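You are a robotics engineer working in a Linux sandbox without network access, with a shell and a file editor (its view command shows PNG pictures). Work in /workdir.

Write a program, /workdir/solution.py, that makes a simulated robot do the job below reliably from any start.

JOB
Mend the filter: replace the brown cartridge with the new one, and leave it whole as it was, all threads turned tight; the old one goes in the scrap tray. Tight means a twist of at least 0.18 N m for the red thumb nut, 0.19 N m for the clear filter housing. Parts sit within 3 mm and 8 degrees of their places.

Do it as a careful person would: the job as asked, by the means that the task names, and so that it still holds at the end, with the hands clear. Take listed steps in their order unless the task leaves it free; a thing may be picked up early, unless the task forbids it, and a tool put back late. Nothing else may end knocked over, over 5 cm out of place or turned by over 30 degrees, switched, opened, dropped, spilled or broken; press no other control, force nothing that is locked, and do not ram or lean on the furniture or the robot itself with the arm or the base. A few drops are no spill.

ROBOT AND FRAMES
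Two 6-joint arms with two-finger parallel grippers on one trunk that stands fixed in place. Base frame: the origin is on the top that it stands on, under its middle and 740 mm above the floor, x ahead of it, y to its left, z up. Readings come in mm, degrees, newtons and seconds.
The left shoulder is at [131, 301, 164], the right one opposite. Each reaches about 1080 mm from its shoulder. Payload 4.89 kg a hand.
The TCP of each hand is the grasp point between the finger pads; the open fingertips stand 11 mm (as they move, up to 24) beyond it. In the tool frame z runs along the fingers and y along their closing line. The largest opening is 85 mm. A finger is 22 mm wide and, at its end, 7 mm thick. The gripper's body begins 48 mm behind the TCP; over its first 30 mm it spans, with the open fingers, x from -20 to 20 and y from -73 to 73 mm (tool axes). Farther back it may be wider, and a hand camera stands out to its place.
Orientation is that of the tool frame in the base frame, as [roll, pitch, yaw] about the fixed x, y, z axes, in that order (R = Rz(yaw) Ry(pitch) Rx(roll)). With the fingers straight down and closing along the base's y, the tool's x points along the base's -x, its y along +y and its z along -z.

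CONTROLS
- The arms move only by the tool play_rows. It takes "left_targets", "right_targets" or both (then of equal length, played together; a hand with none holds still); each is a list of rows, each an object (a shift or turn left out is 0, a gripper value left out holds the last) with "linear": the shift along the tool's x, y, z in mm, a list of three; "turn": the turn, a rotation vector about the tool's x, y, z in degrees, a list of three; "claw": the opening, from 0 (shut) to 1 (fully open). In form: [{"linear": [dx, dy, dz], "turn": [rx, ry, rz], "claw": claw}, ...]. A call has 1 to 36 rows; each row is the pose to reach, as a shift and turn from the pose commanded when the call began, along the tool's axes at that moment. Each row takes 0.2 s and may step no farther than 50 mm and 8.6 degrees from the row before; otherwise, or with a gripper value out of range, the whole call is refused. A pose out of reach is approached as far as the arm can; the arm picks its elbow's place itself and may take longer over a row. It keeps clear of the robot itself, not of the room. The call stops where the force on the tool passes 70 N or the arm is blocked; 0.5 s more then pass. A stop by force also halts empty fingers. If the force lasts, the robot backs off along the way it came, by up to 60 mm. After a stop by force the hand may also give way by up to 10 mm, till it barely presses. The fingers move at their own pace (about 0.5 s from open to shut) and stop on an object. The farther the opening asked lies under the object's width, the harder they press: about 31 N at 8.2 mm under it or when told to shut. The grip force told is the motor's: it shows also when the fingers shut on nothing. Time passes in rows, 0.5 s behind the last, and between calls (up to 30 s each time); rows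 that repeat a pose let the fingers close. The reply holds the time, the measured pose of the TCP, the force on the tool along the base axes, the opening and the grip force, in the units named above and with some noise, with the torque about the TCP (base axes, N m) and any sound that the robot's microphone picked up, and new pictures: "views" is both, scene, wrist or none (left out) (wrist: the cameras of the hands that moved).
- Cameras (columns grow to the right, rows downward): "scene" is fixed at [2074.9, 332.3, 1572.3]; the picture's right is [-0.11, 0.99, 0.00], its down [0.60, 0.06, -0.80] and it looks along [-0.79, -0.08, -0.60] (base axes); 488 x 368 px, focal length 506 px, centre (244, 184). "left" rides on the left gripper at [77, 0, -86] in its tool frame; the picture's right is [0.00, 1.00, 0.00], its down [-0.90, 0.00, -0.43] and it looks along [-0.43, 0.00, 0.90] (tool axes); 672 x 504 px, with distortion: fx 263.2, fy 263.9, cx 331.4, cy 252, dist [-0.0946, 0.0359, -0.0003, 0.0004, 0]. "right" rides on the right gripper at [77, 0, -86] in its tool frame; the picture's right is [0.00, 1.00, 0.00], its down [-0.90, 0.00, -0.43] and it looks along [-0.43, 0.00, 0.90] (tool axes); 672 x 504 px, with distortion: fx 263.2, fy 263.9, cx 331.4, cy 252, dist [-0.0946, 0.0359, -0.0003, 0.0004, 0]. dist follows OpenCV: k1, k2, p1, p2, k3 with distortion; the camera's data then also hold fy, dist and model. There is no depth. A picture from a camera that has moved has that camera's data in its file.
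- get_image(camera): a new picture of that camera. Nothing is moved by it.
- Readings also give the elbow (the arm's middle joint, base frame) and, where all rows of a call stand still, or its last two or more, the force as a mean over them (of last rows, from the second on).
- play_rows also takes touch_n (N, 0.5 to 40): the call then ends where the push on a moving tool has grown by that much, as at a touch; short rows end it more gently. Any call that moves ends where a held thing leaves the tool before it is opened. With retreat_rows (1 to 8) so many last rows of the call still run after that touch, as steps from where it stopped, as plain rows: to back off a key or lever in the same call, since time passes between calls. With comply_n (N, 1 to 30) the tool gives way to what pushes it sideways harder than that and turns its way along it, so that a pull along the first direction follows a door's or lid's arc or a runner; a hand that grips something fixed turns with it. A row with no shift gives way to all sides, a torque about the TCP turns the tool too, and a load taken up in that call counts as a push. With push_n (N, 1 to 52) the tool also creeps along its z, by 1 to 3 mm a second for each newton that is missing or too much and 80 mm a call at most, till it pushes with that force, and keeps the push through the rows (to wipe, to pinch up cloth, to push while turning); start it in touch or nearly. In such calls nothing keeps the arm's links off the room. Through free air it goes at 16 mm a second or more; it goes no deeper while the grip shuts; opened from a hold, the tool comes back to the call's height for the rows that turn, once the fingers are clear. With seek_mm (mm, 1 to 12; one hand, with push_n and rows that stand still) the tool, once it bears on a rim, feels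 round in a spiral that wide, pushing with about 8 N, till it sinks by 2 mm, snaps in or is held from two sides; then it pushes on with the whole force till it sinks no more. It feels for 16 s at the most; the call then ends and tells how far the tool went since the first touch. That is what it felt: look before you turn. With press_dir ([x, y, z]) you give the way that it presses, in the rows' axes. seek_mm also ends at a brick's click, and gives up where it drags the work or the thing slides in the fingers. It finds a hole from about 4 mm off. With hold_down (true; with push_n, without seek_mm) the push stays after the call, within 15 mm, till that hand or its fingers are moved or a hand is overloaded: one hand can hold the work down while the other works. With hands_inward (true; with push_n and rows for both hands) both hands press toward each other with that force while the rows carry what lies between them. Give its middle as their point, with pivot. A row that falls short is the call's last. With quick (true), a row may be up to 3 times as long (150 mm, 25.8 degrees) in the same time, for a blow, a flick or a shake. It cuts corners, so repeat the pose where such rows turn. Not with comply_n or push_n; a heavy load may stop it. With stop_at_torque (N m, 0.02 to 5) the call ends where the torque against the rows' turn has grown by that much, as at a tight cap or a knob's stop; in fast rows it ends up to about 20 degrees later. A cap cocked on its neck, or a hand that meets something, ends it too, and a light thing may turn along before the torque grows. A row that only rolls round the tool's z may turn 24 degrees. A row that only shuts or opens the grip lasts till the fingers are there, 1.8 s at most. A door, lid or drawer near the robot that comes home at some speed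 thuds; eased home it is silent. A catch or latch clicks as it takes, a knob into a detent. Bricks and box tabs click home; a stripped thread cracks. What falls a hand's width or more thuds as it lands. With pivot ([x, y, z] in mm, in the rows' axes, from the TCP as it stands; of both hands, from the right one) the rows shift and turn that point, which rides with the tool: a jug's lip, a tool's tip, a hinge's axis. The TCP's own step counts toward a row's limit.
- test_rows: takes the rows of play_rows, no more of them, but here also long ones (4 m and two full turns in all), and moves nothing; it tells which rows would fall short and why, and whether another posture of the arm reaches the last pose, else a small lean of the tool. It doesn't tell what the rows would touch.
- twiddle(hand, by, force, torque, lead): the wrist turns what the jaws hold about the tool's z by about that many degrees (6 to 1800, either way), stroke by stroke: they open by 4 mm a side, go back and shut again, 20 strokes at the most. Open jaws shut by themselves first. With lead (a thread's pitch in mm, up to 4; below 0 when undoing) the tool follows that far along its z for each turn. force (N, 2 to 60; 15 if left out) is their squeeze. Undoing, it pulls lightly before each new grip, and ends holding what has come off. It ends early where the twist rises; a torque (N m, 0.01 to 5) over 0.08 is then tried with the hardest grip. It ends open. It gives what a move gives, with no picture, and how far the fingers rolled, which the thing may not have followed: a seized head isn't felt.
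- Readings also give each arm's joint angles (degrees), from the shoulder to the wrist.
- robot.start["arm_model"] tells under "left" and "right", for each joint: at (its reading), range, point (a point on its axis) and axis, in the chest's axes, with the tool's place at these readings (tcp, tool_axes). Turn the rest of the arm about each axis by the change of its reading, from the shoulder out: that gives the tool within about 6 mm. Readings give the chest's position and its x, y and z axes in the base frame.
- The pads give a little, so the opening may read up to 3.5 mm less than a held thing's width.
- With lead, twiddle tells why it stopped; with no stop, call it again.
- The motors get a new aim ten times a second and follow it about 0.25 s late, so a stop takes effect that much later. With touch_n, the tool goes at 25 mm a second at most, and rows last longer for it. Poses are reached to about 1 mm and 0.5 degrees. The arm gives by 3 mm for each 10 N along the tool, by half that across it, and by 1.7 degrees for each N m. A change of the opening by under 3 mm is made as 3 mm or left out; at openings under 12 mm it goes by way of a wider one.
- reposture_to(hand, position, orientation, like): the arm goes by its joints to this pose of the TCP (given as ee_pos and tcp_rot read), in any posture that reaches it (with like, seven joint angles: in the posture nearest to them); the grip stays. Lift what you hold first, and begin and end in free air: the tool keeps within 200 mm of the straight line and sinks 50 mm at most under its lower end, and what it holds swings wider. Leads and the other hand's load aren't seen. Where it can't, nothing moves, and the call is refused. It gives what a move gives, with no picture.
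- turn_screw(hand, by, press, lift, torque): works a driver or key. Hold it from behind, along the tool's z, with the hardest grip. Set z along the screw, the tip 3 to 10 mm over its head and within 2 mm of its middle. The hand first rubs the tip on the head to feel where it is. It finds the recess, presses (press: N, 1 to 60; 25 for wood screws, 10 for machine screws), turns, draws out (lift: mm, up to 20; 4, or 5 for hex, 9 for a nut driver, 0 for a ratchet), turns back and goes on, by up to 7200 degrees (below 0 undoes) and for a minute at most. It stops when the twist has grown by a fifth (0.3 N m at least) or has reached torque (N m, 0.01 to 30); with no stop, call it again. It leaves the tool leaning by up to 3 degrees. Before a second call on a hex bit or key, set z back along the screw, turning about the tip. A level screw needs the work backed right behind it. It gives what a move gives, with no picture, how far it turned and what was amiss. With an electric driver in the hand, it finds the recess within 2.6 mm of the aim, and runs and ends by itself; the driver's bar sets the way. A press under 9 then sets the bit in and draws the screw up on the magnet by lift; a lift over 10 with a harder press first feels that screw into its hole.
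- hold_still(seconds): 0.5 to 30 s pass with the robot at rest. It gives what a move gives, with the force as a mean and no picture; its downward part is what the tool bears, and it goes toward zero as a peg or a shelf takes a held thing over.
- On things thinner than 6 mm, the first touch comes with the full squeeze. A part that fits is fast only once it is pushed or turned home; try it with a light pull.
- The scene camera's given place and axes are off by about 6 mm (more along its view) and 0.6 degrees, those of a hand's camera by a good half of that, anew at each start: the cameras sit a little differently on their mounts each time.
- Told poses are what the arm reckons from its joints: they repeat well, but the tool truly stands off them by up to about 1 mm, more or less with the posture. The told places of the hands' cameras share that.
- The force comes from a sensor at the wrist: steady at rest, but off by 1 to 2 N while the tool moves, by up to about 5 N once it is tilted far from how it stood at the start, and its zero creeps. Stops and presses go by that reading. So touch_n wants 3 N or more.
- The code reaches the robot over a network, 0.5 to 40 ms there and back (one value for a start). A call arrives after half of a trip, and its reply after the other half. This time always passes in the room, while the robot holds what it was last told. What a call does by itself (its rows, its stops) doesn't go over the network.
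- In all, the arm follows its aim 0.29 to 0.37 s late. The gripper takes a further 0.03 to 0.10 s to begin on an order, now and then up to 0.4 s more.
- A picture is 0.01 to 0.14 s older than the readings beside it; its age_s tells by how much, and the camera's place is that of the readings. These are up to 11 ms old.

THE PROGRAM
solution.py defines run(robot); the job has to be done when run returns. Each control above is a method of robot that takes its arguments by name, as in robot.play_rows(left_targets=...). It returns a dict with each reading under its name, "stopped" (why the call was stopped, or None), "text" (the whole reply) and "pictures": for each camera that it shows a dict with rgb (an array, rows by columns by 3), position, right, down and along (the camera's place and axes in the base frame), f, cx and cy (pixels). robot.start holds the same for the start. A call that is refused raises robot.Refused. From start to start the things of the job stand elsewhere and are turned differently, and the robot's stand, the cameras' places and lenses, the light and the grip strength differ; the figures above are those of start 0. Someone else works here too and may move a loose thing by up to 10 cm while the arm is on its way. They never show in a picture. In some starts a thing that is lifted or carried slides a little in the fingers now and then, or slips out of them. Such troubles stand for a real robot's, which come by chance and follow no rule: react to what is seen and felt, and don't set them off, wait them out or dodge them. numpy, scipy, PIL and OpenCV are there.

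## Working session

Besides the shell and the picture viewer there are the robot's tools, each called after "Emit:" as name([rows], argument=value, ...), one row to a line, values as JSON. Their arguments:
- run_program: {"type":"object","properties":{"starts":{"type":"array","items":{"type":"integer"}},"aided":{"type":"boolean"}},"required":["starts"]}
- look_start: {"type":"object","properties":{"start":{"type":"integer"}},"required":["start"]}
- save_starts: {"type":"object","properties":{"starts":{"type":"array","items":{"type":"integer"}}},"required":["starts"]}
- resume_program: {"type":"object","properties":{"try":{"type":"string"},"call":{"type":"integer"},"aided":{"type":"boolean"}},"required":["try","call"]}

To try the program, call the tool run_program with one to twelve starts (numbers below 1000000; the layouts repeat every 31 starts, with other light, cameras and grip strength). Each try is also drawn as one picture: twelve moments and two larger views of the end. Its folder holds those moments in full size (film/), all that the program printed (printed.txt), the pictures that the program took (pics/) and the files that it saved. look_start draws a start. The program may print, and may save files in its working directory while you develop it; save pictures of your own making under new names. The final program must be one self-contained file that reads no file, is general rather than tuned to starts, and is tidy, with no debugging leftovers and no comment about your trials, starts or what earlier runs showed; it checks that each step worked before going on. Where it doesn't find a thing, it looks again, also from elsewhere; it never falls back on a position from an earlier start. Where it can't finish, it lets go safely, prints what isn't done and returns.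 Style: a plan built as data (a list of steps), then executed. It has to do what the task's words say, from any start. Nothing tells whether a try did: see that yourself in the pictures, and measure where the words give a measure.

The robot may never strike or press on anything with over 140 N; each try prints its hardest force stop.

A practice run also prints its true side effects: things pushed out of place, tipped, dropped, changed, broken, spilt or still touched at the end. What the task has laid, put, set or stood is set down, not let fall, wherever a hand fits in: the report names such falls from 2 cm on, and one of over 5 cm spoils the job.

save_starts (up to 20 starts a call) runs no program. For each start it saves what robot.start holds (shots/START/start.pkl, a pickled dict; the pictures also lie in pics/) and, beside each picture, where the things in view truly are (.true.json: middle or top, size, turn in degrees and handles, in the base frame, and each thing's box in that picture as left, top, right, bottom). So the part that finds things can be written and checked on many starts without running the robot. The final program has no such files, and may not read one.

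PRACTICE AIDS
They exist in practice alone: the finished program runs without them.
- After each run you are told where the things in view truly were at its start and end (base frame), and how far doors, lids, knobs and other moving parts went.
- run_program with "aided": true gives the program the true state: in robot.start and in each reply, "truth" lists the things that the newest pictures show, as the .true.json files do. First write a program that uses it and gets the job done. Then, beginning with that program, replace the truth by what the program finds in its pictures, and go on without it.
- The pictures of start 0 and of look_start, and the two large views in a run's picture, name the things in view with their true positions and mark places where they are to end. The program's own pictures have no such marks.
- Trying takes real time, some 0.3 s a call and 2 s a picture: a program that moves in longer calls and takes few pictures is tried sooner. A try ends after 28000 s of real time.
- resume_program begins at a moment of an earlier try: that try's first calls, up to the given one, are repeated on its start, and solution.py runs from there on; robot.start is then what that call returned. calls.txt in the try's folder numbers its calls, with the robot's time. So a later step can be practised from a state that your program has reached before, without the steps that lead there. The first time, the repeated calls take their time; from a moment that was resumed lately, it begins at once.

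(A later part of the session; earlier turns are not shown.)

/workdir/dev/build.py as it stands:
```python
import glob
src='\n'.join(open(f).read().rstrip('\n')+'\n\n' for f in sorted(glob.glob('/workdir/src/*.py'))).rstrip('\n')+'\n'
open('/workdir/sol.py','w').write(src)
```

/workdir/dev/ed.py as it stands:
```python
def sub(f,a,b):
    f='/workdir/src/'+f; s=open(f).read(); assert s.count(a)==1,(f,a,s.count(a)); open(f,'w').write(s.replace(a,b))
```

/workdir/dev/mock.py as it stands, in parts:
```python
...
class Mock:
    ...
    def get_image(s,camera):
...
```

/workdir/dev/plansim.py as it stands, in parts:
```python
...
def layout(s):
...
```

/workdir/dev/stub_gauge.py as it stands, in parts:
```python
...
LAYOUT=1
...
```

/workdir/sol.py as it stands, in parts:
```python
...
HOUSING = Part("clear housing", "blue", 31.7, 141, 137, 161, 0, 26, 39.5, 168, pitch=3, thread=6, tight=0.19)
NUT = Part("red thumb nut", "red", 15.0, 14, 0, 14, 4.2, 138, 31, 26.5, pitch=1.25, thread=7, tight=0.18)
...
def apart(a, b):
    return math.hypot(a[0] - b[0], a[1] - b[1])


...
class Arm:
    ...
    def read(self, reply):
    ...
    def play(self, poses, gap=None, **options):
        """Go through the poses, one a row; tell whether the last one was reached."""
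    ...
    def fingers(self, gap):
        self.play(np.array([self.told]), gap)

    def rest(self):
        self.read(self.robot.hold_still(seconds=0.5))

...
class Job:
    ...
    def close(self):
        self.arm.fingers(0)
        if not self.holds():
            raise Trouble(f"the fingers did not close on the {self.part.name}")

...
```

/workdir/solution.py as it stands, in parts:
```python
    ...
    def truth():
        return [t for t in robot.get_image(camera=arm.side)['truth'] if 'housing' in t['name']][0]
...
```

```bash
cd /workdir && cat dev/stub_gauge.py && diff -q sol.py keep/sol_v6.py; diff -q solution.py dev/stub_gauge.py; wc -l sol.py; ls runs | tail -20
```

```text
"""resume at a try's last call: grip the housing, turn it on and back in small steps, print twist and true turn"""
import sys,pickle; sys.path[:0]=['/workdir','/workdir/dev']
import sol, numpy as np
from sol import *
from plansim import layout
LAYOUT=1
def run(robot):
    st,S=layout(LAYOUT); now=dict(robot.start)
    class R:
        start=dict(st,**{k:v for k,v in now.items() if k!='pictures'})
        def __getattr__(s,n): return getattr(robot,n)
    job=Job(R()); job.arm,job.idle=sorted(job.arms,key=lambda a:apart(a.tcp,S.axis)); arm=job.arm
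    def truth():
        return [t for t in robot.get_image(camera=arm.side)['truth'] if 'housing' in t['name']][0]
    del S.place[NEW]; job.scene=S; job.part=job.grip=HOUSING; job.held=HOUSING.held
    low,high=job.rolling(); arm.line(np.r_[arm.told[:3],high-40,0],gap=HOUSING.opening); arm.line(job.on_thread(40,high-40)); arm.descend(job.on_thread(0,high-40),30,6)
    arm.rest(); zero=arm.twist; job.close(); t=truth(); print('begin',t['centre'],t['yaw'],'twist %.2f'%(arm.twist-zero)); y0=arm.told[3]
    for d in [-1.5]*8+[3]*9:
        arm.play(np.array([arm.told+[0,0,0,d,0]]*2)); print('%+.1f: %.2f @%.0f;'%(arm.told[3]-y0,arm.twist-zero,truth()['yaw']),end=' ')
1705 sol.py
037_start354
037_start355
037_start356
037_start357
037_start358
037_start359
037_start360
038_start361
038_start362
038_start363
038_start364
038_start366
038_start367
038_start368
038_start369
038_start370
038_start371
038_start372
038_start373
039_start373
```

```bash
cd /workdir && python3 - <<'E'
s=open('dev/stub_gauge.py').read()
s=s.replace("    st,S=layout(LAYOUT); now","    import os; cwd=os.getcwd(); os.chdir('/workdir'); st,S=layout(LAYOUT); os.chdir(cwd); now")
open('dev/stub_gauge.py','w').write(s)
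E
cp dev/stub_gauge.py solution.py; sed -n 1,40p dev/plansim.py; grep -n "def tighten" -A48 sol.py
```

```text
"""offline test of the planner on the true layouts"""
import sys; sys.path[:0]=['/workdir','/workdir/dev']
import pickle, glob, json, numpy as np, time, types
from sol import *
if __name__=="__main__": np.set_printoptions(precision=0,suppress=True,linewidth=200)
LEAF={16:(-262,-22,39),0:(-208,59,39),1:(-312,-62,44),5:(-290,-150,64),18:(-187,-184,95),26:(-204,106,38)}
def layout(s):
    st=pickle.load(open(f'shots/{s}/start.pkl','rb')); T={}
    for c in ('scene','left','right'):
        for th in json.load(open(f'shots/{s}/pics/000_{c}.true.json'))['things']: T[th['name']]=th
    S=Scene(); h=T['clear filter housing']; S.axis=at(h['centre'],0); S.turn=h['yaw']; A=flat_axes(S.turn)
    for p in (HOUSING,NUT,DISC,CARBON,SPACER,OLD): S.place[p]=at(S.axis,p.seat)
    S.place[NEW]=at(T['new cartridge']['centre'],0)
    t=T.get('filter scrap'); S.tray=(at(t['top'],0),t['yaw']) if t else (S.axis+A@[280,-80,0],S.turn)
    if 'leaflet' in T: L=(*T['leaflet']['centre'][:2],T['leaflet']['yaw'])
    elif s in LEAF: L=LEAF[s]
    else: L=(*(S.axis+A@[-290,300,0])[:2],S.turn)
    S.leaflet=Leaflet(at(L,0)-96.5*heading(L[2]+90),L[2],225,True)
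    return st,S
def arms(st):
    R=types.SimpleNamespace(start=dict(st,stopped=None)); A=[Arm(R,s) for s in ('left','right')]
    for a in A:
        W=a.linkage.wrist_at(a.linkage.swing(a.told),480,700); a.told=pose(W,180+math.degrees(math.atan2(W[1],W[0]+400)),50,(0,0,-242))
    return A
if __name__=='__main__':
  import sol,os; sol.SHY=float(os.environ.get('SHY',sol.SHY))
  for s in map(int,sys.argv[1:]):
    t0=time.time(); st,S=layout(s); A=arms(st)
    opts=[(arrange(S,w,i),w,i) for w,i in (A,A[::-1])]
    (sc,way),w,i=max(opts,key=lambda o:o[0][0]); sw=i.linkage.swing(i.told); i.told=way[-1]; others=i.linkage.solids(i.told)
    print(s,w.side,np.array([o[0][0] for o in opts]),'idle swing %.0f->%.0f'%(sw,i.linkage.swing(i.told)),'stroke',np.array(S.stroke(w.linkage,others)),end=' ')
    del S.place[HOUSING]
    for p in (HOUSING,NUT,DISC,CARBON,SPACER):
        S.place.pop(p,None)
        try: S.place[p]=S.spot(w.linkage,others,p,p,[]); print((S.place[p]-S.axis)[:2],end='')
        except Trouble as e: print('NOSPOT',end='')
    print(' rooms',np.array([r.max() for p,f,r in S.duties(w.linkage,others)]),'%.0fs'%(time.time()-t0))
1603:    def tighten(self, low, high):
1604-        """Turn on in small steps till the wrist feels well over the twist that is asked for."""
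1605-        arm, part, most = self.arm, self.part, 0.0
1606-        for _ in range(4):
1607-            arm.line(self.on_thread(0, high), deg=20)
1608-            arm.rest()
1609-            zero = arm.twist
1610-            self.close()
1611-            while arm.told[3] > low and most < part.tight + 0.11:
1612-                arm.play(np.array([arm.told - [0, 0, 0, 3 if part is HOUSING else 5, 0]] * 2))
1613-                most = max(most, arm.twist - zero)
1614-            arm.fingers(part.width + 14)
1615-            if most > part.tight + 0.06:
1616-                return
1617-        raise Trouble(f"the {part.name} does not get tight")
1618-
1619-    # ----- mishaps, and the end
1620-
1621-    def get_clear(self):
1622-        """Note a part that is gone from the fingers, open them unless they carry one, and take the hand up."""
1623-        if self.loaded and not self.holds():
1624-            self.let_go(at(self.foot(), self.scene.level(self.foot())))
1625-        elif not self.loaded:
1626-            self.arm.fingers(max(self.grip.opening, self.arm.gap + 8))
1627-        self.rise()
1628-
1629-    def recover(self):
1630-        """After a mishap, get clear and find out where the part is."""
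1631-        self.mishaps.append((self.arm or self.arms[0]).told.copy())
1632-        if self.part and self.grip:
1633-            self.get_clear()
1634-            if not self.loaded:
1635-                self.search(self.part, self.scene.place[self.part])
1636-
1637-    def perform(self, step, arguments):
1638-        """Carry out one step of the plan; after a mishap, sort things out and try again."""
1639-        self.part, self.grip, self.mishaps, self.spots = None, None, [], []
1640-        for attempt in range(ATTEMPTS):
1641-            try:
1642-                if attempt:
1643-                    self.recover()
1644-                return step(self, *arguments)
1645-            except (Trouble, ValueError) as trouble:
1646-                print(f"Trouble: {trouble}.")
1647-        raise Trouble(f"it did not work in {ATTEMPTS} attempts")
1648-
1649-    def withdraw(self):
1650-        self.go([raised(self.arm.told, up) for up in (120, 80, 40)], OPEN)
1651-
```

Emit:
resume_program(try="038_start373", call=503, aided=true)

```text
start 373: the program ran to its end; ended at 1024 s after 41 calls; force stops 0; side effects: filter housing is still touched; picture: runs/040_start373/film.png
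truly, at the start (base frame, mm): new cartridge middle [29.0, -255.0, 20.0], turned -132.0 degrees; blue spacer ring middle [85.0, -85.0, 83.0], turned 45.0 degrees; black carbon block middle [85.0, -85.0, 108.0], turned 45.0 degrees; teal pressure disc middle [85.0, -85.0, 132.0], turned 45.0 degrees; clear filter housing middle [85.0, -85.0, 107.0], turned 45.0 degrees; brown cartridge middle [85.0, -85.0, 58.0], turned 45.0 degrees; filter scrap top [344.0, 70.0, 4.0], turned 81.0 degrees; scrap tray middle [344.0, 70.0, 18.0], turned 81.0 degrees
truly, at the end (base frame, mm): new cartridge middle [86.0, -84.0, 58.0], turned 78.0 degrees; blue spacer ring middle [85.0, -84.0, 83.0], turned 55.0 degrees; black carbon block middle [85.0, -85.0, 108.0], turned -155.0 degrees; teal pressure disc middle [85.0, -84.0, 132.0], turned 57.0 degrees; clear filter housing middle [85.0, -85.0, 107.0], turned 92.0 degrees; brown cartridge middle [342.0, 70.0, 24.0], turned 75.0 degrees; filter scrap top [344.0, 70.0, 4.0], turned 81.0 degrees; scrap tray middle [344.0, 70.0, 18.0], turned 81.0 degrees; leaflet middle [-306.0, -66.0, 133.0], turned 43.0 degrees
begin [85.0, -85.0, 107.0] 69.0 twist 0.03
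-1.5: 0.25 @69; -3.0: 0.18 @69; -4.5: 0.13 @69; -6.0: 0.12 @69; -7.5: 0.10 @69; -9.0: 0.34 @69; -10.5: 0.34 @67; -12.0: 0.32 @66; -9.0: -0.36 @67; -6.0: -0.31 @71; -3.0: -0.30 @74; +0.0: -0.25 @77; +3.0: -0.19 @80; +6.0: -0.17 @83; +9.0: -0.13 @86; +12.0: -0.07 @89; +15.0: -0.04 @92;
```

```bash
cd /workdir && cp keep/sol_v6.py solution.py; sed -n 1535,1602p sol.py
```

```text
            self.screw_on()
        rise = scene.rise_on_rod(self.arm.look(), part)
        if rise is None or rise > part.leeway:
            raise Trouble(f"the {part.name} does not sit in its place")
        self.rise()

    # ----- threads

    def on_thread(self, rise, yaw):
        """The pose that grips the part when it is `rise` over its seat."""
        return pose(at(self.scene.axis, self.part.seat + rise), yaw, 0, self.part.held)

    def rolling(self):
        """The yaws (low, high) for strokes over the filter, as the hand is turned now."""
        linkage = self.arm.linkage
        low, high, _ = self.scene.stroke(linkage, self.others())
        for turn in 360 * (round((self.arm.told[3] - (low + high) / 2) / 360) + np.array([0, -1, 1])):
            goal = np.r_[self.arm.told[:3], (low + high) / 2 + turn, 0]
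            if linkage.solve(between(self.arm.told, goal, 20, 8))[0].all():
                return low + turn, high + turn
        raise Trouble("the wrist can't turn over the filter")

    def unscrew(self):
        """Turn the part off its thread stroke by stroke, and end holding it."""
        arm, part, foot = self.arm, self.part, self.scene.place[self.part]
        self.grip, self.held = part, part.held
        first = foot[2] - part.seat
        low, _, _ = self.scene.stroke(arm.linkage, self.others())
        if not self.go([self.on_thread(first + 35, low)], part.opening, 0):
            raise Trouble(f"the hand has no free way to the {part.name}")
        low, high = self.rolling()
        lead = part.pitch * (high - low) / 360
        self.reach_down(self.aim(foot))
        for turned in np.arange(first, 2.5 * part.thread, lead):
            rise = min(turned, part.thread)
            arm.line(self.on_thread(rise, low), deg=20)
            self.close()
            if turned == first > part.thread - 1 and self.comes_free():
                return
            arm.line(self.on_thread(rise + lead + 0.5, high), deg=12)
            if turned + lead > part.thread - 1 and self.comes_free():
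                return
            arm.fingers(part.width + 14)
        raise Trouble(f"the {part.name} does not come off its thread")

    def comes_free(self):
        """Pull lightly: a part that is still on its thread holds the hand down."""
        arm, before = self.arm, self.arm.tcp[2]
        arm.play(np.array([raised(arm.told, 3)] * 3))
        return arm.tcp[2] - before > 1.5 and arm.line(raised(arm.told, 8), mm=2, touch_n=6)

    def screw_on(self):
        """Turn the part, which rests on its thread between the open fingers, till it is tight."""
        arm, part = self.arm, self.part
        low, high = self.rolling()
        lead, rise = part.pitch * (high - low) / 360, part.thread
        for _ in range(math.ceil(1.5 * part.thread / lead) + 2):
            arm.line(self.on_thread(max(rise, 0), high), deg=20)
            self.close()
            before = arm.tcp[2]
            arm.line(self.on_thread(max(rise, 0) - lead - 0.7, low), deg=12 if rise > lead + 1 or part is NUT else 6,
                     stop_at_torque=0.1)
            rise, stiff = rise - before + arm.tcp[2], arm.stopped
            arm.fingers(part.width + 14)
            if stiff and rise < part.thread / 2:
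                return self.tighten(low, high)
        raise Trouble(f"the {part.name} does not take its thread")
```

```bash
cd /workdir; cat runs/038_start373/printed.txt | head -40; head -c 600 runs/038_start373/calls.txt; echo; wc -l runs/038_start373/calls.txt; sed -n 290,440p runs/038_start373/calls.txt | cut -c1-110 | awk '{printf "%s | ", $0} END{print ""}' | cut -c1-6000
```

```text
Done: look round
Done: measure the leaflet
Done: choose the working arm
Done: measure the filter
Done: unscrew the housing and set it aside
Done: measure the nut
Done: unscrew the nut and set it aside
Done: set the disc aside
Done: set the carbon block aside
Done: set the spacer aside
Done: put the brown cartridge in the scrap tray
Done: put the new cartridge on
Done: put the spacer back
Done: put the carbon block back
Done: put the disc back
Done: screw the nut on tight
Trouble: what the hand held slipped out of it.
Trouble: what the hand held slipped out of it.
Done: screw the housing on tight
Done: take the hand away
1 1.9 s play_rows
2 1.9 s get_image
3 3.5 s play_rows
4 3.5 s get_image
5 5.1 s play_rows
6 5.1 s get_image
7 7.6 s play_rows
8 7.6 s get_image
9 9.2 s play_rows
10 9.2 s get_image
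11 10.8 s play_rows
12 10.8 s get_image
13 13.1 s play_rows
14 13.2 s get_image
15 14.7 s play_rows
16 14.7 s get_image
17 16.4 s play_rows
18 16.4 s get_image
19 19.2 s play_rows
20 19.2 s get_image
21 20.7 s play_rows
22 20.7 s get_image
23 22.3 s play_rows
24 22.3 s get_image
25 33.1 s play_rows
26 33.9 s play_rows
27 33.9 s get_image
28 35.4 s play_rows
29 35.5 s get_image
30 37.0 s play_rows
31 37.0 s get_image
504 runs/038_start373/calls.txt
290 578.7 s get_image | 291 580.0 s play_rows | 292 582.9 s play_rows | 293 584.3 s play_rows | 294 585.9 s play_rows | 295 585.9 s get_image | 296 588.3 s play_rows | 297 588.3 s get_image | 298 589.7 s play_rows | 299 593.3 s play_rows | 300 594.9 s play_rows | 301 598.4 s play_rows | 302 600.5 s play_rows | 303 604.3 s play_rows | 304 605.1 s play_rows | 305 605.1 s get_image | 306 607.4 s play_rows | 307 611.5 s play_rows | 308 612.3 s play_rows | 309 612.3 s get_image | 310 617.9 s play_rows | 311 622.7 s play_rows | 312 624.5 s play_rows | 313 624.5 s get_image | 314 625.8 s play_rows | 315 629.3 s play_rows | 316 630.9 s play_rows | 317 634.4 s play_rows | 318 637.1 s play_rows | 319 639.1 s play_rows | 320 639.9 s play_rows | 321 639.9 s get_image | 322 642.1 s play_rows | 323 644.6 s play_rows | 324 645.6 s play_rows | 325 645.6 s get_image | 326 649.5 s play_rows | 327 651.6 s play_rows | 328 654.2 s play_rows | 329 656.0 s play_rows | 330 656.0 s get_image | 331 657.2 s play_rows | 332 660.8 s play_rows | 333 662.3 s play_rows | 334 665.8 s play_rows | 335 668.5 s play_rows | 336 670.1 s play_rows | 337 670.9 s play_rows | 338 671.0 s get_image | 339 673.1 s play_rows | 340 674.9 s play_rows | 341 675.9 s play_rows | 342 678.7 s play_rows | 343 680.5 s play_rows | 344 682.0 s play_rows | 345 687.3 s play_rows | 346 688.1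 s play_rows | 347 689.5 s play_rows | 348 692.1 s play_rows | 349 692.9 s play_rows | 350 694.4 s play_rows | 351 700.3 s play_rows | 352 701.1 s play_rows | 353 702.5 s play_rows | 354 705.1 s play_rows | 355 705.9 s play_rows | 356 706.9 s play_rows | 357 710.8 s play_rows | 358 711.6 s play_rows | 359 713.0 s play_rows | 360 715.5 s play_rows | 361 716.3 s play_rows | 362 717.3 s play_rows | 363 721.9 s play_rows | 364 722.7 s play_rows | 365 724.1 s play_rows | 366 726.7 s play_rows | 367 727.5 s play_rows | 368 729.0 s play_rows | 369 733.6 s play_rows | 370 734.4 s play_rows | 371 735.8 s play_rows | 372 738.4 s play_rows | 373 739.2 s play_rows | 374 740.2 s play_rows | 375 744.0 s play_rows | 376 744.8 s play_rows | 377 746.1 s play_rows | 378 748.7 s play_rows | 379 749.5 s play_rows | 380 751.1 s play_rows | 381 755.3 s play_rows | 382 756.0 s play_rows | 383 757.5 s play_rows | 384 760.0 s play_rows | 385 760.8 s play_rows | 386 761.8 s play_rows | 387 765.6 s play_rows | 388 766.4 s play_rows | 389 767.8 s play_rows | 390 770.4 s play_rows | 391 771.2 s play_rows | 392 772.2 s play_rows | 393 776.0 s play_rows | 394 776.7 s play_rows | 395 778.1 s play_rows | 396 780.7 s play_rows | 397 781.5 s play_rows | 398 783.1 s play_rows | 399 786.9 s play_rows | 400 787.8 s play_rows | 401 788.7 s play_rows | 402 791.3 s play_rows | 403 792.1 s play_rows | 404 793.1 s play_rows | 405 797.0 s play_rows | 406 797.9 s play_rows | 407 799.3 s play_rows | 408 801.9 s play_rows | 409 802.7 s play_rows | 410 804.2 s play_rows | 411 808.1 s play_rows | 412 809.5 s play_rows | 413 812.2 s play_rows | 414 813.3 s hold_still | 415 814.8 s play_rows | 416 815.8 s play_rows | 417 816.8 s play_rows | 418 817.8 s play_rows | 419 818.8 s play_rows | 420 818.8 s get_image | 421 822.1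 s play_rows | 422 824.7 s play_rows | 423 824.7 s get_image | 424 826.5 s play_rows | 425 830.1 s play_rows | 426 831.6 s play_rows | 427 834.4 s play_rows | 428 835.2 s play_rows | 429 836.2 s play_rows | 430 837.7 s play_rows | 431 837.7 s get_image | 432 845.8 s play_rows | 433 845.8 s get_image | 434 848.5 s play_rows | 435 852.1 s play_rows | 436 853.7 s play_rows | 437 857.1 s play_rows | 438 859.6 s play_rows | 439 861.0 s play_rows | 440 862.4 s play_rows | 
```

```bash
cd /workdir && cat > dev/stub_gauge_nut.py <<'E'
"""resume just after the nut was tightened: grip it, turn it on and back in small steps, print the twist"""
import sys,os; sys.path[:0]=['/workdir','/workdir/dev']
import sol, numpy as np
from sol import *
from plansim import layout
LAYOUT=1
def run(robot):
    cwd=os.getcwd(); os.chdir('/workdir'); st,S=layout(LAYOUT); os.chdir(cwd); now=dict(robot.start)
    class R:
        start=dict(st,**{k:v for k,v in now.items() if k!='pictures'})
        def __getattr__(s,n): return getattr(robot,n)
    job=Job(R()); job.arm,job.idle=sorted(job.arms,key=lambda a:apart(a.tcp,S.axis)); arm=job.arm
    job.scene=S; job.part=job.grip=NUT; job.held=NUT.held
    print([t['name'] for t in robot.get_image(camera=arm.side)['truth']], arm.told)
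    arm.rest(); zero=arm.twist; job.close(); print('closed twist %.2f'%(arm.twist-zero)); y0=arm.told[3]
    for d in [3]*14:
        arm.play(np.array([arm.told+[0,0,0,d,0]]*2)); print('%+.1f: %.2f;'%(arm.told[3]-y0,arm.twist-zero),end=' ')
E
cp dev/stub_gauge_nut.py solution.py
```

```text
(no output)
```

Emit:
resume_program(try="038_start373", call=419, aided=true)

```text
start 373: the program ran to its end; ended at 835 s after 17 calls; force stops 0; side effects: filter nut is still touched; picture: runs/041_start373/film.png
truly, at the start (base frame, mm): new cartridge middle [29.0, -255.0, 20.0], turned -132.0 degrees; blue spacer ring middle [85.0, -85.0, 83.0], turned 45.0 degrees; black carbon block middle [85.0, -85.0, 108.0], turned 45.0 degrees; teal pressure disc middle [85.0, -85.0, 132.0], turned 45.0 degrees; clear filter housing middle [85.0, -85.0, 107.0], turned 45.0 degrees; brown cartridge middle [85.0, -85.0, 58.0], turned 45.0 degrees; filter scrap top [344.0, 70.0, 4.0], turned 81.0 degrees; scrap tray middle [344.0, 70.0, 18.0], turned 81.0 degrees
truly, at the end (base frame, mm): new cartridge middle [86.0, -84.0, 58.0], turned 78.0 degrees; blue spacer ring middle [85.0, -84.0, 83.0], turned 55.0 degrees; black carbon block middle [85.0, -85.0, 108.0], turned -155.0 degrees; teal pressure disc middle [85.0, -84.0, 132.0], turned 57.0 degrees; red thumb nut middle [85.0, -85.0, 145.0], turned 11.0 degrees; clear filter housing middle [266.0, -84.0, 81.0], turned 26.0 degrees; brown cartridge middle [342.0, 70.0, 24.0], turned 75.0 degrees; filter scrap top [344.0, 70.0, 4.0], turned 81.0 degrees; scrap tray middle [344.0, 70.0, 18.0], turned 81.0 degrees; leaflet middle [-306.0, -66.0, 133.0], turned 43.0 degrees
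['new cartridge', 'blue spacer ring', 'black carbon block', 'teal pressure disc', 'red thumb nut', 'clear filter housing', 'brown cartridge', 'filter scrap', 'scrap tray', 'leaflet'] [ 8.50000000e+01 -8.45000000e+01  1.64800000e+02  5.20017453e+00
 -1.00000152e-01]
closed twist 0.00
+3.0: -0.14; +6.0: -0.17; +9.0: -0.12; +12.0: -0.05; +15.0: -0.04; +18.0: -0.28; +21.0: -0.21; +24.0: -0.23; +27.0: -0.20; +30.0: -0.07; +33.0: -0.07; +36.0: -0.09; +39.0: -0.03; +42.0: 0.00;
```

```bash
cd /workdir && cp keep/sol_v6.py solution.py
```

```text
(no output)
```

```bash
cd /workdir && python3 - <<'E'
s=open('dev/stub_gauge_nut.py').read()
i=s.index("    print([t['name']")
s=s[:i]+'''    def truth():
        return [t for t in robot.get_image(camera=arm.side)['truth'] if 'nut' in t['name']][0]
    print(truth())
    arm.rest(); zero=arm.twist; job.close(); print('closed twist %.2f'%(arm.twist-zero),truth()['yaw']); y0=arm.told[3]
    for d in [2]*24+[-2]*28:
        arm.play(np.array([arm.told+[0,0,0,d,0]]*2)); a=arm.twist-zero; g=arm.gap; arm.rest(); print('%+.0f: %.2f %.2f g%.1f @%.0f;'%(arm.told[3]-y0,a,arm.twist-zero,g,truth()['yaw']),end=' ')
'''
open('dev/stub_gauge_nut.py','w').write(s)
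E
cp dev/stub_gauge_nut.py solution.py; grep -n "twist\|def rest\|def close" -A0 sol.py; grep -n "def rest" -A8 sol.py;  grep -n "def close" -A16 sol.py
```

```text
40:    tight: float = 0.0      # the twist asked for, N m
--
766:        self.twist = get("ft_torque")[2]
--
834:    def rest(self):
--
1437:    def close(self):
--
1604:        """Turn on in small steps till the wrist feels well over the twist that is asked for."""
--
1609:            zero = arm.twist
--
1613:                most = max(most, arm.twist - zero)
834:    def rest(self):
835-        self.read(self.robot.hold_still(seconds=0.5))
836-
837-    def look(self):
838-        picture = self.robot.get_image(camera=self.side)["pictures"][self.side]
839-        return View(picture, self.tcp, self.axes, self.gap, self.eye, self.mount)
840-
841-
842-# --------------------------------------------------------------------------- the table, and where there is room
1437:    def close(self):
1438-        self.arm.fingers(0)
1439-        if not self.holds():
1440-            raise Trouble(f"the fingers did not close on the {self.part.name}")
1441-
1442-    def holds(self):
1443-        return abs(self.arm.gap - self.grip.width) < 3.5
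1444-
1445-    def check_hold(self):
1446-        if not self.holds():
1447-            raise Trouble(f"the {self.part.name} slipped out of the fingers")
1448-
1449-    # ----- putting
1450-
1451-    def let_go(self, foot):
1452-        self.arm.fingers(self.grip.opening)
1453-        self.scene.place[self.part], self.loaded = foot, False
```

Emit:
resume_program(try="038_start373", call=419, aided=true)

```text
start 373: the program ran to its end; ended at 928 s after 160 calls; force stops 0; side effects: filter nut is still touched; picture: runs/042_start373/film.png
truly, at the start (base frame, mm): new cartridge middle [29.0, -255.0, 20.0], turned -132.0 degrees; blue spacer ring middle [85.0, -85.0, 83.0], turned 45.0 degrees; black carbon block middle [85.0, -85.0, 108.0], turned 45.0 degrees; teal pressure disc middle [85.0, -85.0, 132.0], turned 45.0 degrees; clear filter housing middle [85.0, -85.0, 107.0], turned 45.0 degrees; brown cartridge middle [85.0, -85.0, 58.0], turned 45.0 degrees; filter scrap top [344.0, 70.0, 4.0], turned 81.0 degrees; scrap tray middle [344.0, 70.0, 18.0], turned 81.0 degrees
truly, at the end (base frame, mm): new cartridge middle [86.0, -84.0, 58.0], turned 78.0 degrees; blue spacer ring middle [85.0, -84.0, 83.0], turned 55.0 degrees; black carbon block middle [85.0, -85.0, 108.0], turned -155.0 degrees; teal pressure disc middle [85.0, -84.0, 132.0], turned 57.0 degrees; red thumb nut middle [85.0, -85.0, 145.0], turned -28.0 degrees; clear filter housing middle [266.0, -84.0, 81.0], turned 26.0 degrees; brown cartridge middle [342.0, 70.0, 24.0], turned 75.0 degrees; filter scrap top [344.0, 70.0, 4.0], turned 81.0 degrees; scrap tray middle [344.0, 70.0, 18.0], turned 81.0 degrees; leaflet middle [-306.0, -66.0, 133.0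], turned 43.0 degrees
{'name': 'red thumb nut', 'centre': [85.0, -85.0, 145.0], 'size': [32.0, 30.0, 14.0], 'yaw': -15.0, 'tilt': 0, 'foot_top_z': [138.0, 152.0]}
closed twist -0.04 -15.0
+2: -0.08 -0.10 g32.0 @-15; +4: -0.15 -0.07 g31.5 @-15; +6: -0.19 -0.11 g31.5 @-14; +8: -0.13 -0.02 g31.5 @-14; +10: -0.08 0.00 g31.3 @-14; +12: -0.03 0.03 g31.3 @-14; +14: -0.06 0.02 g30.8 @-14; +16: -0.24 -0.05 g30.4 @-14; +18: -0.28 -0.18 g30.4 @-13; +20: -0.25 -0.22 g30.4 @-11; +22: -0.19 -0.08 g30.4 @-9; +24: -0.07 -0.16 g30.4 @-7; +26: -0.03 -0.09 g30.4 @-5; +28: -0.19 -0.10 g30.4 @-3; +30: -0.17 -0.14 g30.4 @-1; +32: -0.14 -0.11 g30.4 @1; +34: -0.14 -0.02 g30.4 @3; +36: -0.12 0.04 g30.4 @5; +38: -0.02 -0.01 g30.4 @7; +40: -0.09 -0.02 g30.4 @9; +42: -0.10 -0.06 g30.4 @11; +44: -0.07 -0.05 g30.4 @13; +46: -0.09 -0.01 g30.4 @15; +48: -0.07 -0.05 g30.4 @17; +46: 0.08 -0.06 g30.4 @15; +44: 0.00 0.04 g30.4 @13; +42: 0.06 -0.05 g30.4 @11; +40: 0.05 0.04 g30.4 @9; +38: -0.02 -0.02 g30.4 @7; +36: -0.09 -0.05 g30.4 @5; +34: 0.12 -0.10 g30.4 @3; +32: 0.03 0.03 g30.4 @1; +30: 0.14 0.06 g30.4 @-1; +28: 0.04 0.01 g30.4 @-3; +26: 0.19 0.13 g30.4 @-5; +24: 0.11 0.19 g30.4 @-7; +22: 0.20 0.02 g30.4 @-8; +20: 0.04 0.12 g30.4 @-10; +18: 0.29 0.11 g30.4 @-12; +16: 0.19 0.04 g30.4 @-14; +14: 0.19 0.32 g30.4 @-16; +12: 0.29 0.24 g30.4 @-18; +10: 0.24 0.26 g30.4 @-19; +8: 0.36 0.13 g30.8 @-21; +6: 0.49 0.21 g30.8 @-23; +4: 0.43 0.35 g30.8 @-24; +2: 0.50 0.29 g30.8 @-26; +0: 0.53 0.48 g30.8 @-27; -2: 0.37 0.40 g31.3 @-28; -4: 0.41 0.24 g31.3 @-28; -6: 0.47 0.28 g31.5 @-28; -8: 0.40 0.16 g31.5 @-28;
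```

```bash
cd /workdir && cp keep/sol_v6.py solution.py
```

```text
(no output)
```

```bash
cd /workdir && python3 - <<'E'
s=open('dev/stub_gauge.py').read()
i=s.index("    for d in [-1.5]*8")
s=s[:i]+'''    for k in range(30):
        r=arm.play(np.array([arm.told+[0,0,0,-3,0]]*2)); print('%+.0f: %.2f g%.1f'%(arm.told[3]-y0,arm.twist-zero,arm.gap)+(' @%.0f;'%truth()['yaw'] if k%5==4 else ';'),end=' ')
    arm.fingers(HOUSING.opening); print()
    for k in range(8):
        arm.rest(); print('%.3f'%(arm.twist-zero),end=' ')
'''
open('dev/stub_strip.py','w').write(s)
E
cp dev/stub_strip.py solution.py
```

```text
(no output)
```

Emit:
resume_program(try="038_start373", call=503, aided=true)

```text
start 373: the program ran to its end; ended at 1046 s after 52 calls; force stops 0; side effects: none; picture: runs/043_start373/film.png
truly, at the start (base frame, mm): new cartridge middle [29.0, -255.0, 20.0], turned -132.0 degrees; blue spacer ring middle [85.0, -85.0, 83.0], turned 45.0 degrees; black carbon block middle [85.0, -85.0, 108.0], turned 45.0 degrees; teal pressure disc middle [85.0, -85.0, 132.0], turned 45.0 degrees; clear filter housing middle [85.0, -85.0, 107.0], turned 45.0 degrees; brown cartridge middle [85.0, -85.0, 58.0], turned 45.0 degrees; filter scrap top [344.0, 70.0, 4.0], turned 81.0 degrees; scrap tray middle [344.0, 70.0, 18.0], turned 81.0 degrees
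truly, at the end (base frame, mm): new cartridge middle [86.0, -84.0, 58.0], turned 78.0 degrees; blue spacer ring middle [85.0, -84.0, 83.0], turned 55.0 degrees; black carbon block middle [85.0, -85.0, 108.0], turned -155.0 degrees; teal pressure disc middle [85.0, -84.0, 132.0], turned 57.0 degrees; clear filter housing middle [85.0, -85.0, 107.0], turned 63.0 degrees; brown cartridge middle [342.0, 70.0, 24.0], turned 75.0 degrees; filter scrap top [344.0, 70.0, 4.0], turned 81.0 degrees; scrap tray middle [344.0, 70.0, 18.0], turned 81.0 degrees; leaflet middle [-306.0, -66.0, 133.0], turned 43.0 degrees
begin [85.0, -85.0, 107.0] 69.0 twist -0.03
-3: 0.17 g39.1; -6: 0.14 g38.4; -9: 0.33 g38.0; -12: 0.35 g38.0; -15: 0.35 g38.0 @63; -18: 0.79 g38.4; -21: 0.80 g38.9; -24: 0.70 g39.1; -27: 0.58 g39.6; -30: 0.54 g40.0 @63; -33: 0.46 g40.0; -36: 0.39 g40.0; -39: 0.32 g39.6; -42: 0.23 g39.6; -45: 0.18 g39.1 @63; -48: 0.13 g38.9; -51: 0.17 g38.0; -54: 0.78 g38.4; -57: 0.79 g38.9; -60: 0.66 g39.1 @63; -63: 0.59 g39.6; -66: 0.54 g40.0; -69: 0.42 g40.0; -72: 0.37 g40.0; -75: 0.33 g39.6 @63; -78: 0.24 g39.6; -81: 0.14 g39.1; -84: 0.14 g38.9; -87: 0.10 g38.0; -90: 0.78 g38.4 @63; 
0.000 -0.010 0.000 0.000 0.000 0.000 0.000 0.010
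```

```bash
cd /workdir && cp keep/sol_v6.py solution.py; cat dev/ed.py; cat dev/m.sh; grep -n "twist\|torque" dev/mock.py
```

```text
def sub(f,a,b):
    f='/workdir/src/'+f; s=open(f).read(); assert s.count(a)==1,(f,a,s.count(a)); open(f,'w').write(s.replace(a,b))
#!/bin/bash
# usage: m.sh layout events...   (short summary of a mock run)
cd /workdir; OMP_NUM_THREADS=1 timeout 500 python3 dev/mock.py "$@" > /tmp/mock_$1.txt 2>&1; grep -E "^(Trouble|Stopped|END|MOCK|Traceback|[A-Za-z]*Error)" /tmp/mock_$1.txt | uniq -c | cut -c6-280
26:        for a in s.p: r.update({a+'_ee_pos':s.m[a].copy(),a+'_tcp_rot':Rotation.from_matrix(s.R[a]).as_euler('xyz',degrees=True),a+'_wrist_force':(s.m[a]-s.p[a])*3.3,a+'_ft_torque':[0,0,s.tz],a+'_finger_gap':s.gap[a],a+'_grasp_force':25*bool(s.held)})
63:    def play_rows(s,left_targets=None,right_targets=None,touch_n=None,stop_at_torque=None,**o):
100:            if stop_at_torque and s.tz-tz0>stop_at_torque: s.p[a]=s.m[a].copy(); return s.reply('stopped: torque')
```

```bash
cd /workdir && python3 - <<'E'
import sys; sys.path.insert(0,'dev')
from ed import sub
sub('f_job.py','''        """Turn on in small steps till the wrist feels well over the twist that is asked for."""''',
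'''        """Turn on in small steps till the twist, as a mean of three readings, is well over what is asked for."""''')
sub('f_job.py','''            zero = arm.twist
            self.close()
            while arm.told[3] > low and most < part.tight + 0.11:
                arm.play(np.array([arm.told - [0, 0, 0, 3 if part is HOUSING else 5, 0]] * 2))
                most = max(most, arm.twist - zero)
            arm.fingers(part.width + 14)
            if most > part.tight + 0.06:
''','''            zero, felt = arm.twist, [0.0, 0.0]
            self.close()
            while arm.told[3] > low and most < part.tight + 0.12:
                arm.play(np.array([arm.told - [0, 0, 0, 3, 0]] * 2))
                felt.append(arm.twist - zero)
                most = max(most, np.mean(felt[-3:]))
            arm.fingers(part.width + 14)
            if most > part.tight + 0.09:
''')
E
python3 dev/build.py && awk 'length>120' sol.py; diff sol.py keep/sol_v6.py; (dev/m.sh 1 & dev/m.sh 7; wait)
```

```text
1604c1604
<         """Turn on in small steps till the twist, as a mean of three readings, is well over what is asked for."""
---
>         """Turn on in small steps till the wrist feels well over the twist that is asked for."""
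1609c1609
<             zero, felt = arm.twist, [0.0, 0.0]
---
>             zero = arm.twist
1611,1614c1611,1613
<             while arm.told[3] > low and most < part.tight + 0.12:
<                 arm.play(np.array([arm.told - [0, 0, 0, 3, 0]] * 2))
<                 felt.append(arm.twist - zero)
<                 most = max(most, np.mean(felt[-3:]))
---
>             while arm.told[3] > low and most < part.tight + 0.11:
>                 arm.play(np.array([arm.told - [0, 0, 0, 3 if part is HOUSING else 5, 0]] * 2))
>                 most = max(most, arm.twist - zero)
1616c1615
<             if most > part.tight + 0.09:
---
>             if most > part.tight + 0.06:
 1 END ['7'] t 647 pics 53 cpu 145 least room [28.4, 387, [82.0, 42.0, 205.0, 106.0, -0.0]] rise [-0.11, -0.12] [[0, 0, 26], [0, 0, 138], [0, 0, 127], [0, 0, 89], [0, 0, 78], [265, 225, 4], [0, 0, 38]]
 1 MOCK out of reach [ 185.1 -185.    33.9 -180.    -0. ]
 1 END ['1'] t 674 pics 53 cpu 148 least room [-999.0, 302, [185.0, -185.0, 34.0, -180.0, -0.0]] rise [-0.11, -0.12] [[0, 0, 26], [0, 0, 138], [0, 0, 127], [0, 0, 89], [0, 0, 78], [257, 152, 4], [0, 0, 38]]
```

```bash
cd /workdir && cp sol.py keep/sol_v7.py && grep -n "out of reach" -B6 -A4 dev/mock.py | cut -c1-240; grep -n "def solve" -A42 sol.py; grep -B3 -A3 "out of reach" /tmp/mock_1.txt | cut -c1-200
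```

```text
68-            l,T=np.array(r['linear']),Rotation.from_rotvec(r['turn'],degrees=True); d=(last[1].inv()*T).as_rotvec(degrees=True)
69-            if np.linalg.norm(l-last[0])>50 or np.linalg.norm(d)>(24 if np.linalg.norm(d[:2])<.5 else 8.6): raise Refused('step %s %s'%(l-last[0],d))
70-            last=l,T
71-        for r in rows:
72-            s.t+=.2; old=s.pose5(a); keep=s.p[a],s.R[a],s.m[a]
73-            s.p[a]=p0+R0@r['linear']; s.m[a]=s.p[a].copy(); s.R[a]=R0@Rotation.from_rotvec(r['turn'],degrees=True).as_matrix(); now=s.pose5(a)
74:            if not s.L[a].solve(now[None])[0][0]: print('MOCK out of reach',now)
75-            if 'claw' in r: s.m[a]=keep[2]; s.claw(a,r['claw']*85); s.m[a]=s.p[a].copy()
76-            if s.held:
77-                part,off,up,_=s.held
78-                if part in s.rise:
677:    def solve(self, poses):
678-        """For each pose: whether it is in reach, the last joint's angle, and the links as (from, to, radius)."""
679-        axes = tool_axes(poses[:, 3], poses[:, 4])
680-        x, z = axes[:, :, 0], axes[:, :, 2]
681-        wrist = poses[:, :3] - self.tool * z
682-        d = wrist - self.base
683-        out = np.sqrt(np.maximum(d[:, 0] ** 2 + d[:, 1] ** 2 - self.offset ** 2, 1.0))
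684-        swing = np.arctan2(d[:, 1], d[:, 0]) - self.sense * np.arctan2(self.offset, out)
685-        u = np.stack([np.cos(swing), np.sin(swing), 0 * swing], 1)
686-        n = self.sense * np.cross(UP, u)
687-        link = -self.sense * unit(np.cross(n, z))
688-        knee = wrist - self.wrist * link
689-        r, h = ((knee - self.base) * u).sum(1), knee[:, 2] - self.base[2]
690-        span = np.hypot(r, h)
691-        cosine = lambda a, b, c: np.arccos(np.clip((a * a + b * b - c * c) / (2 * a * b), -1, 1))
692-        bend = 180 - np.degrees(cosine(self.upper, self.fore, span))
693-        rise = np.arctan2(h, r) + cosine(self.upper, span, self.fore)
694-        roll = self.sense * np.degrees(np.arctan2((np.cross(-link, x) * z).sum(1), -(link * x).sum(1)))
695-        ok = ((bend > 25) & (bend < self.range[3, 1] - 8) & (out > 150) & (np.abs((n * z).sum(1)) < 0.85)
696-              & (np.abs(roll) < self.range[6, 1] - 8) & (np.abs(wrap(np.degrees(swing))) < self.range[0, 1] - 10))
697-        base = np.broadcast_to(self.base, u.shape)
698-        elbow = base + self.upper * (np.cos(rise)[:, None] * u + np.sin(rise)[:, None] * UP)
699-        fore = self.offset - self.wrist_width
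700-        links = [(base * [1, 1, 0], base, 68), (base, base + (self.shoulder + 16) * n, 64),
701-                 (base + self.shoulder * n, elbow + self.shoulder * n, 48),
702-                 (elbow + (self.shoulder + 8) * n, elbow + fore * n, 64),
703-                 (elbow + fore * n, knee - self.wrist_width * n, 42),
704-                 (knee - (self.wrist_width + 12) * n, knee, 42), (knee - 12 * link, wrist, 42),
705-                 (wrist - 12 * z, wrist + 45 * z, 42),
706-                 (base + self.shoulder * n, base + self.shoulder * n + (elbow - base) / 4, 70)]
707-        return ok, roll, links
708-
709-    def swing(self, p):
710-        """The direction that the arm points in at this pose."""
711-        d = p[:3] - self.tool * tool_axes(p[3], p[4])[:, 2] - self.base
712-        out = math.sqrt(max(d[0] ** 2 + d[1] ** 2 - self.offset ** 2, 1.0))
713-        return math.degrees(math.atan2(d[1], d[0]) - self.sense * math.atan2(self.offset, out))
714-
715-    def wrist_at(self, swing, out, z):
716-        return at(self.base + out * heading(swing) + self.offset * heading(swing + 90 * self.sense), z)
717-
718-    def aloft(self, swing, out):
719-        """The pose with the hand hanging high over the table, `out` from the shoulder toward `swing`."""
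    spot (distance,distance,distance,distance) block block () -> [ 185. -185.    0.] 
    over [ 185. -185.    0.] tilt 0.0 yaw 180 room 40 of 46
    rough v30 block shift [-0.1  0.   0.1] agree 0.64 foot [ 184.9 -185.    70.1] TRUE (array([ 185., -185.,   70.]), 0)
MOCK out of reach [ 185.1 -185.    33.9 -180.    -0. ]
    lower [ 185. -185.    0.] 45 4 8 -> True 
    spy v31 block True [ 185.1 -185.     0. ]  TRUE (array([ 185., -185.,    0.]), 0)
Done: set the carbon block aside
```

```bash
cd /workdir && cp keep/sol_v7.py solution.py
```

```text
(no output)
```

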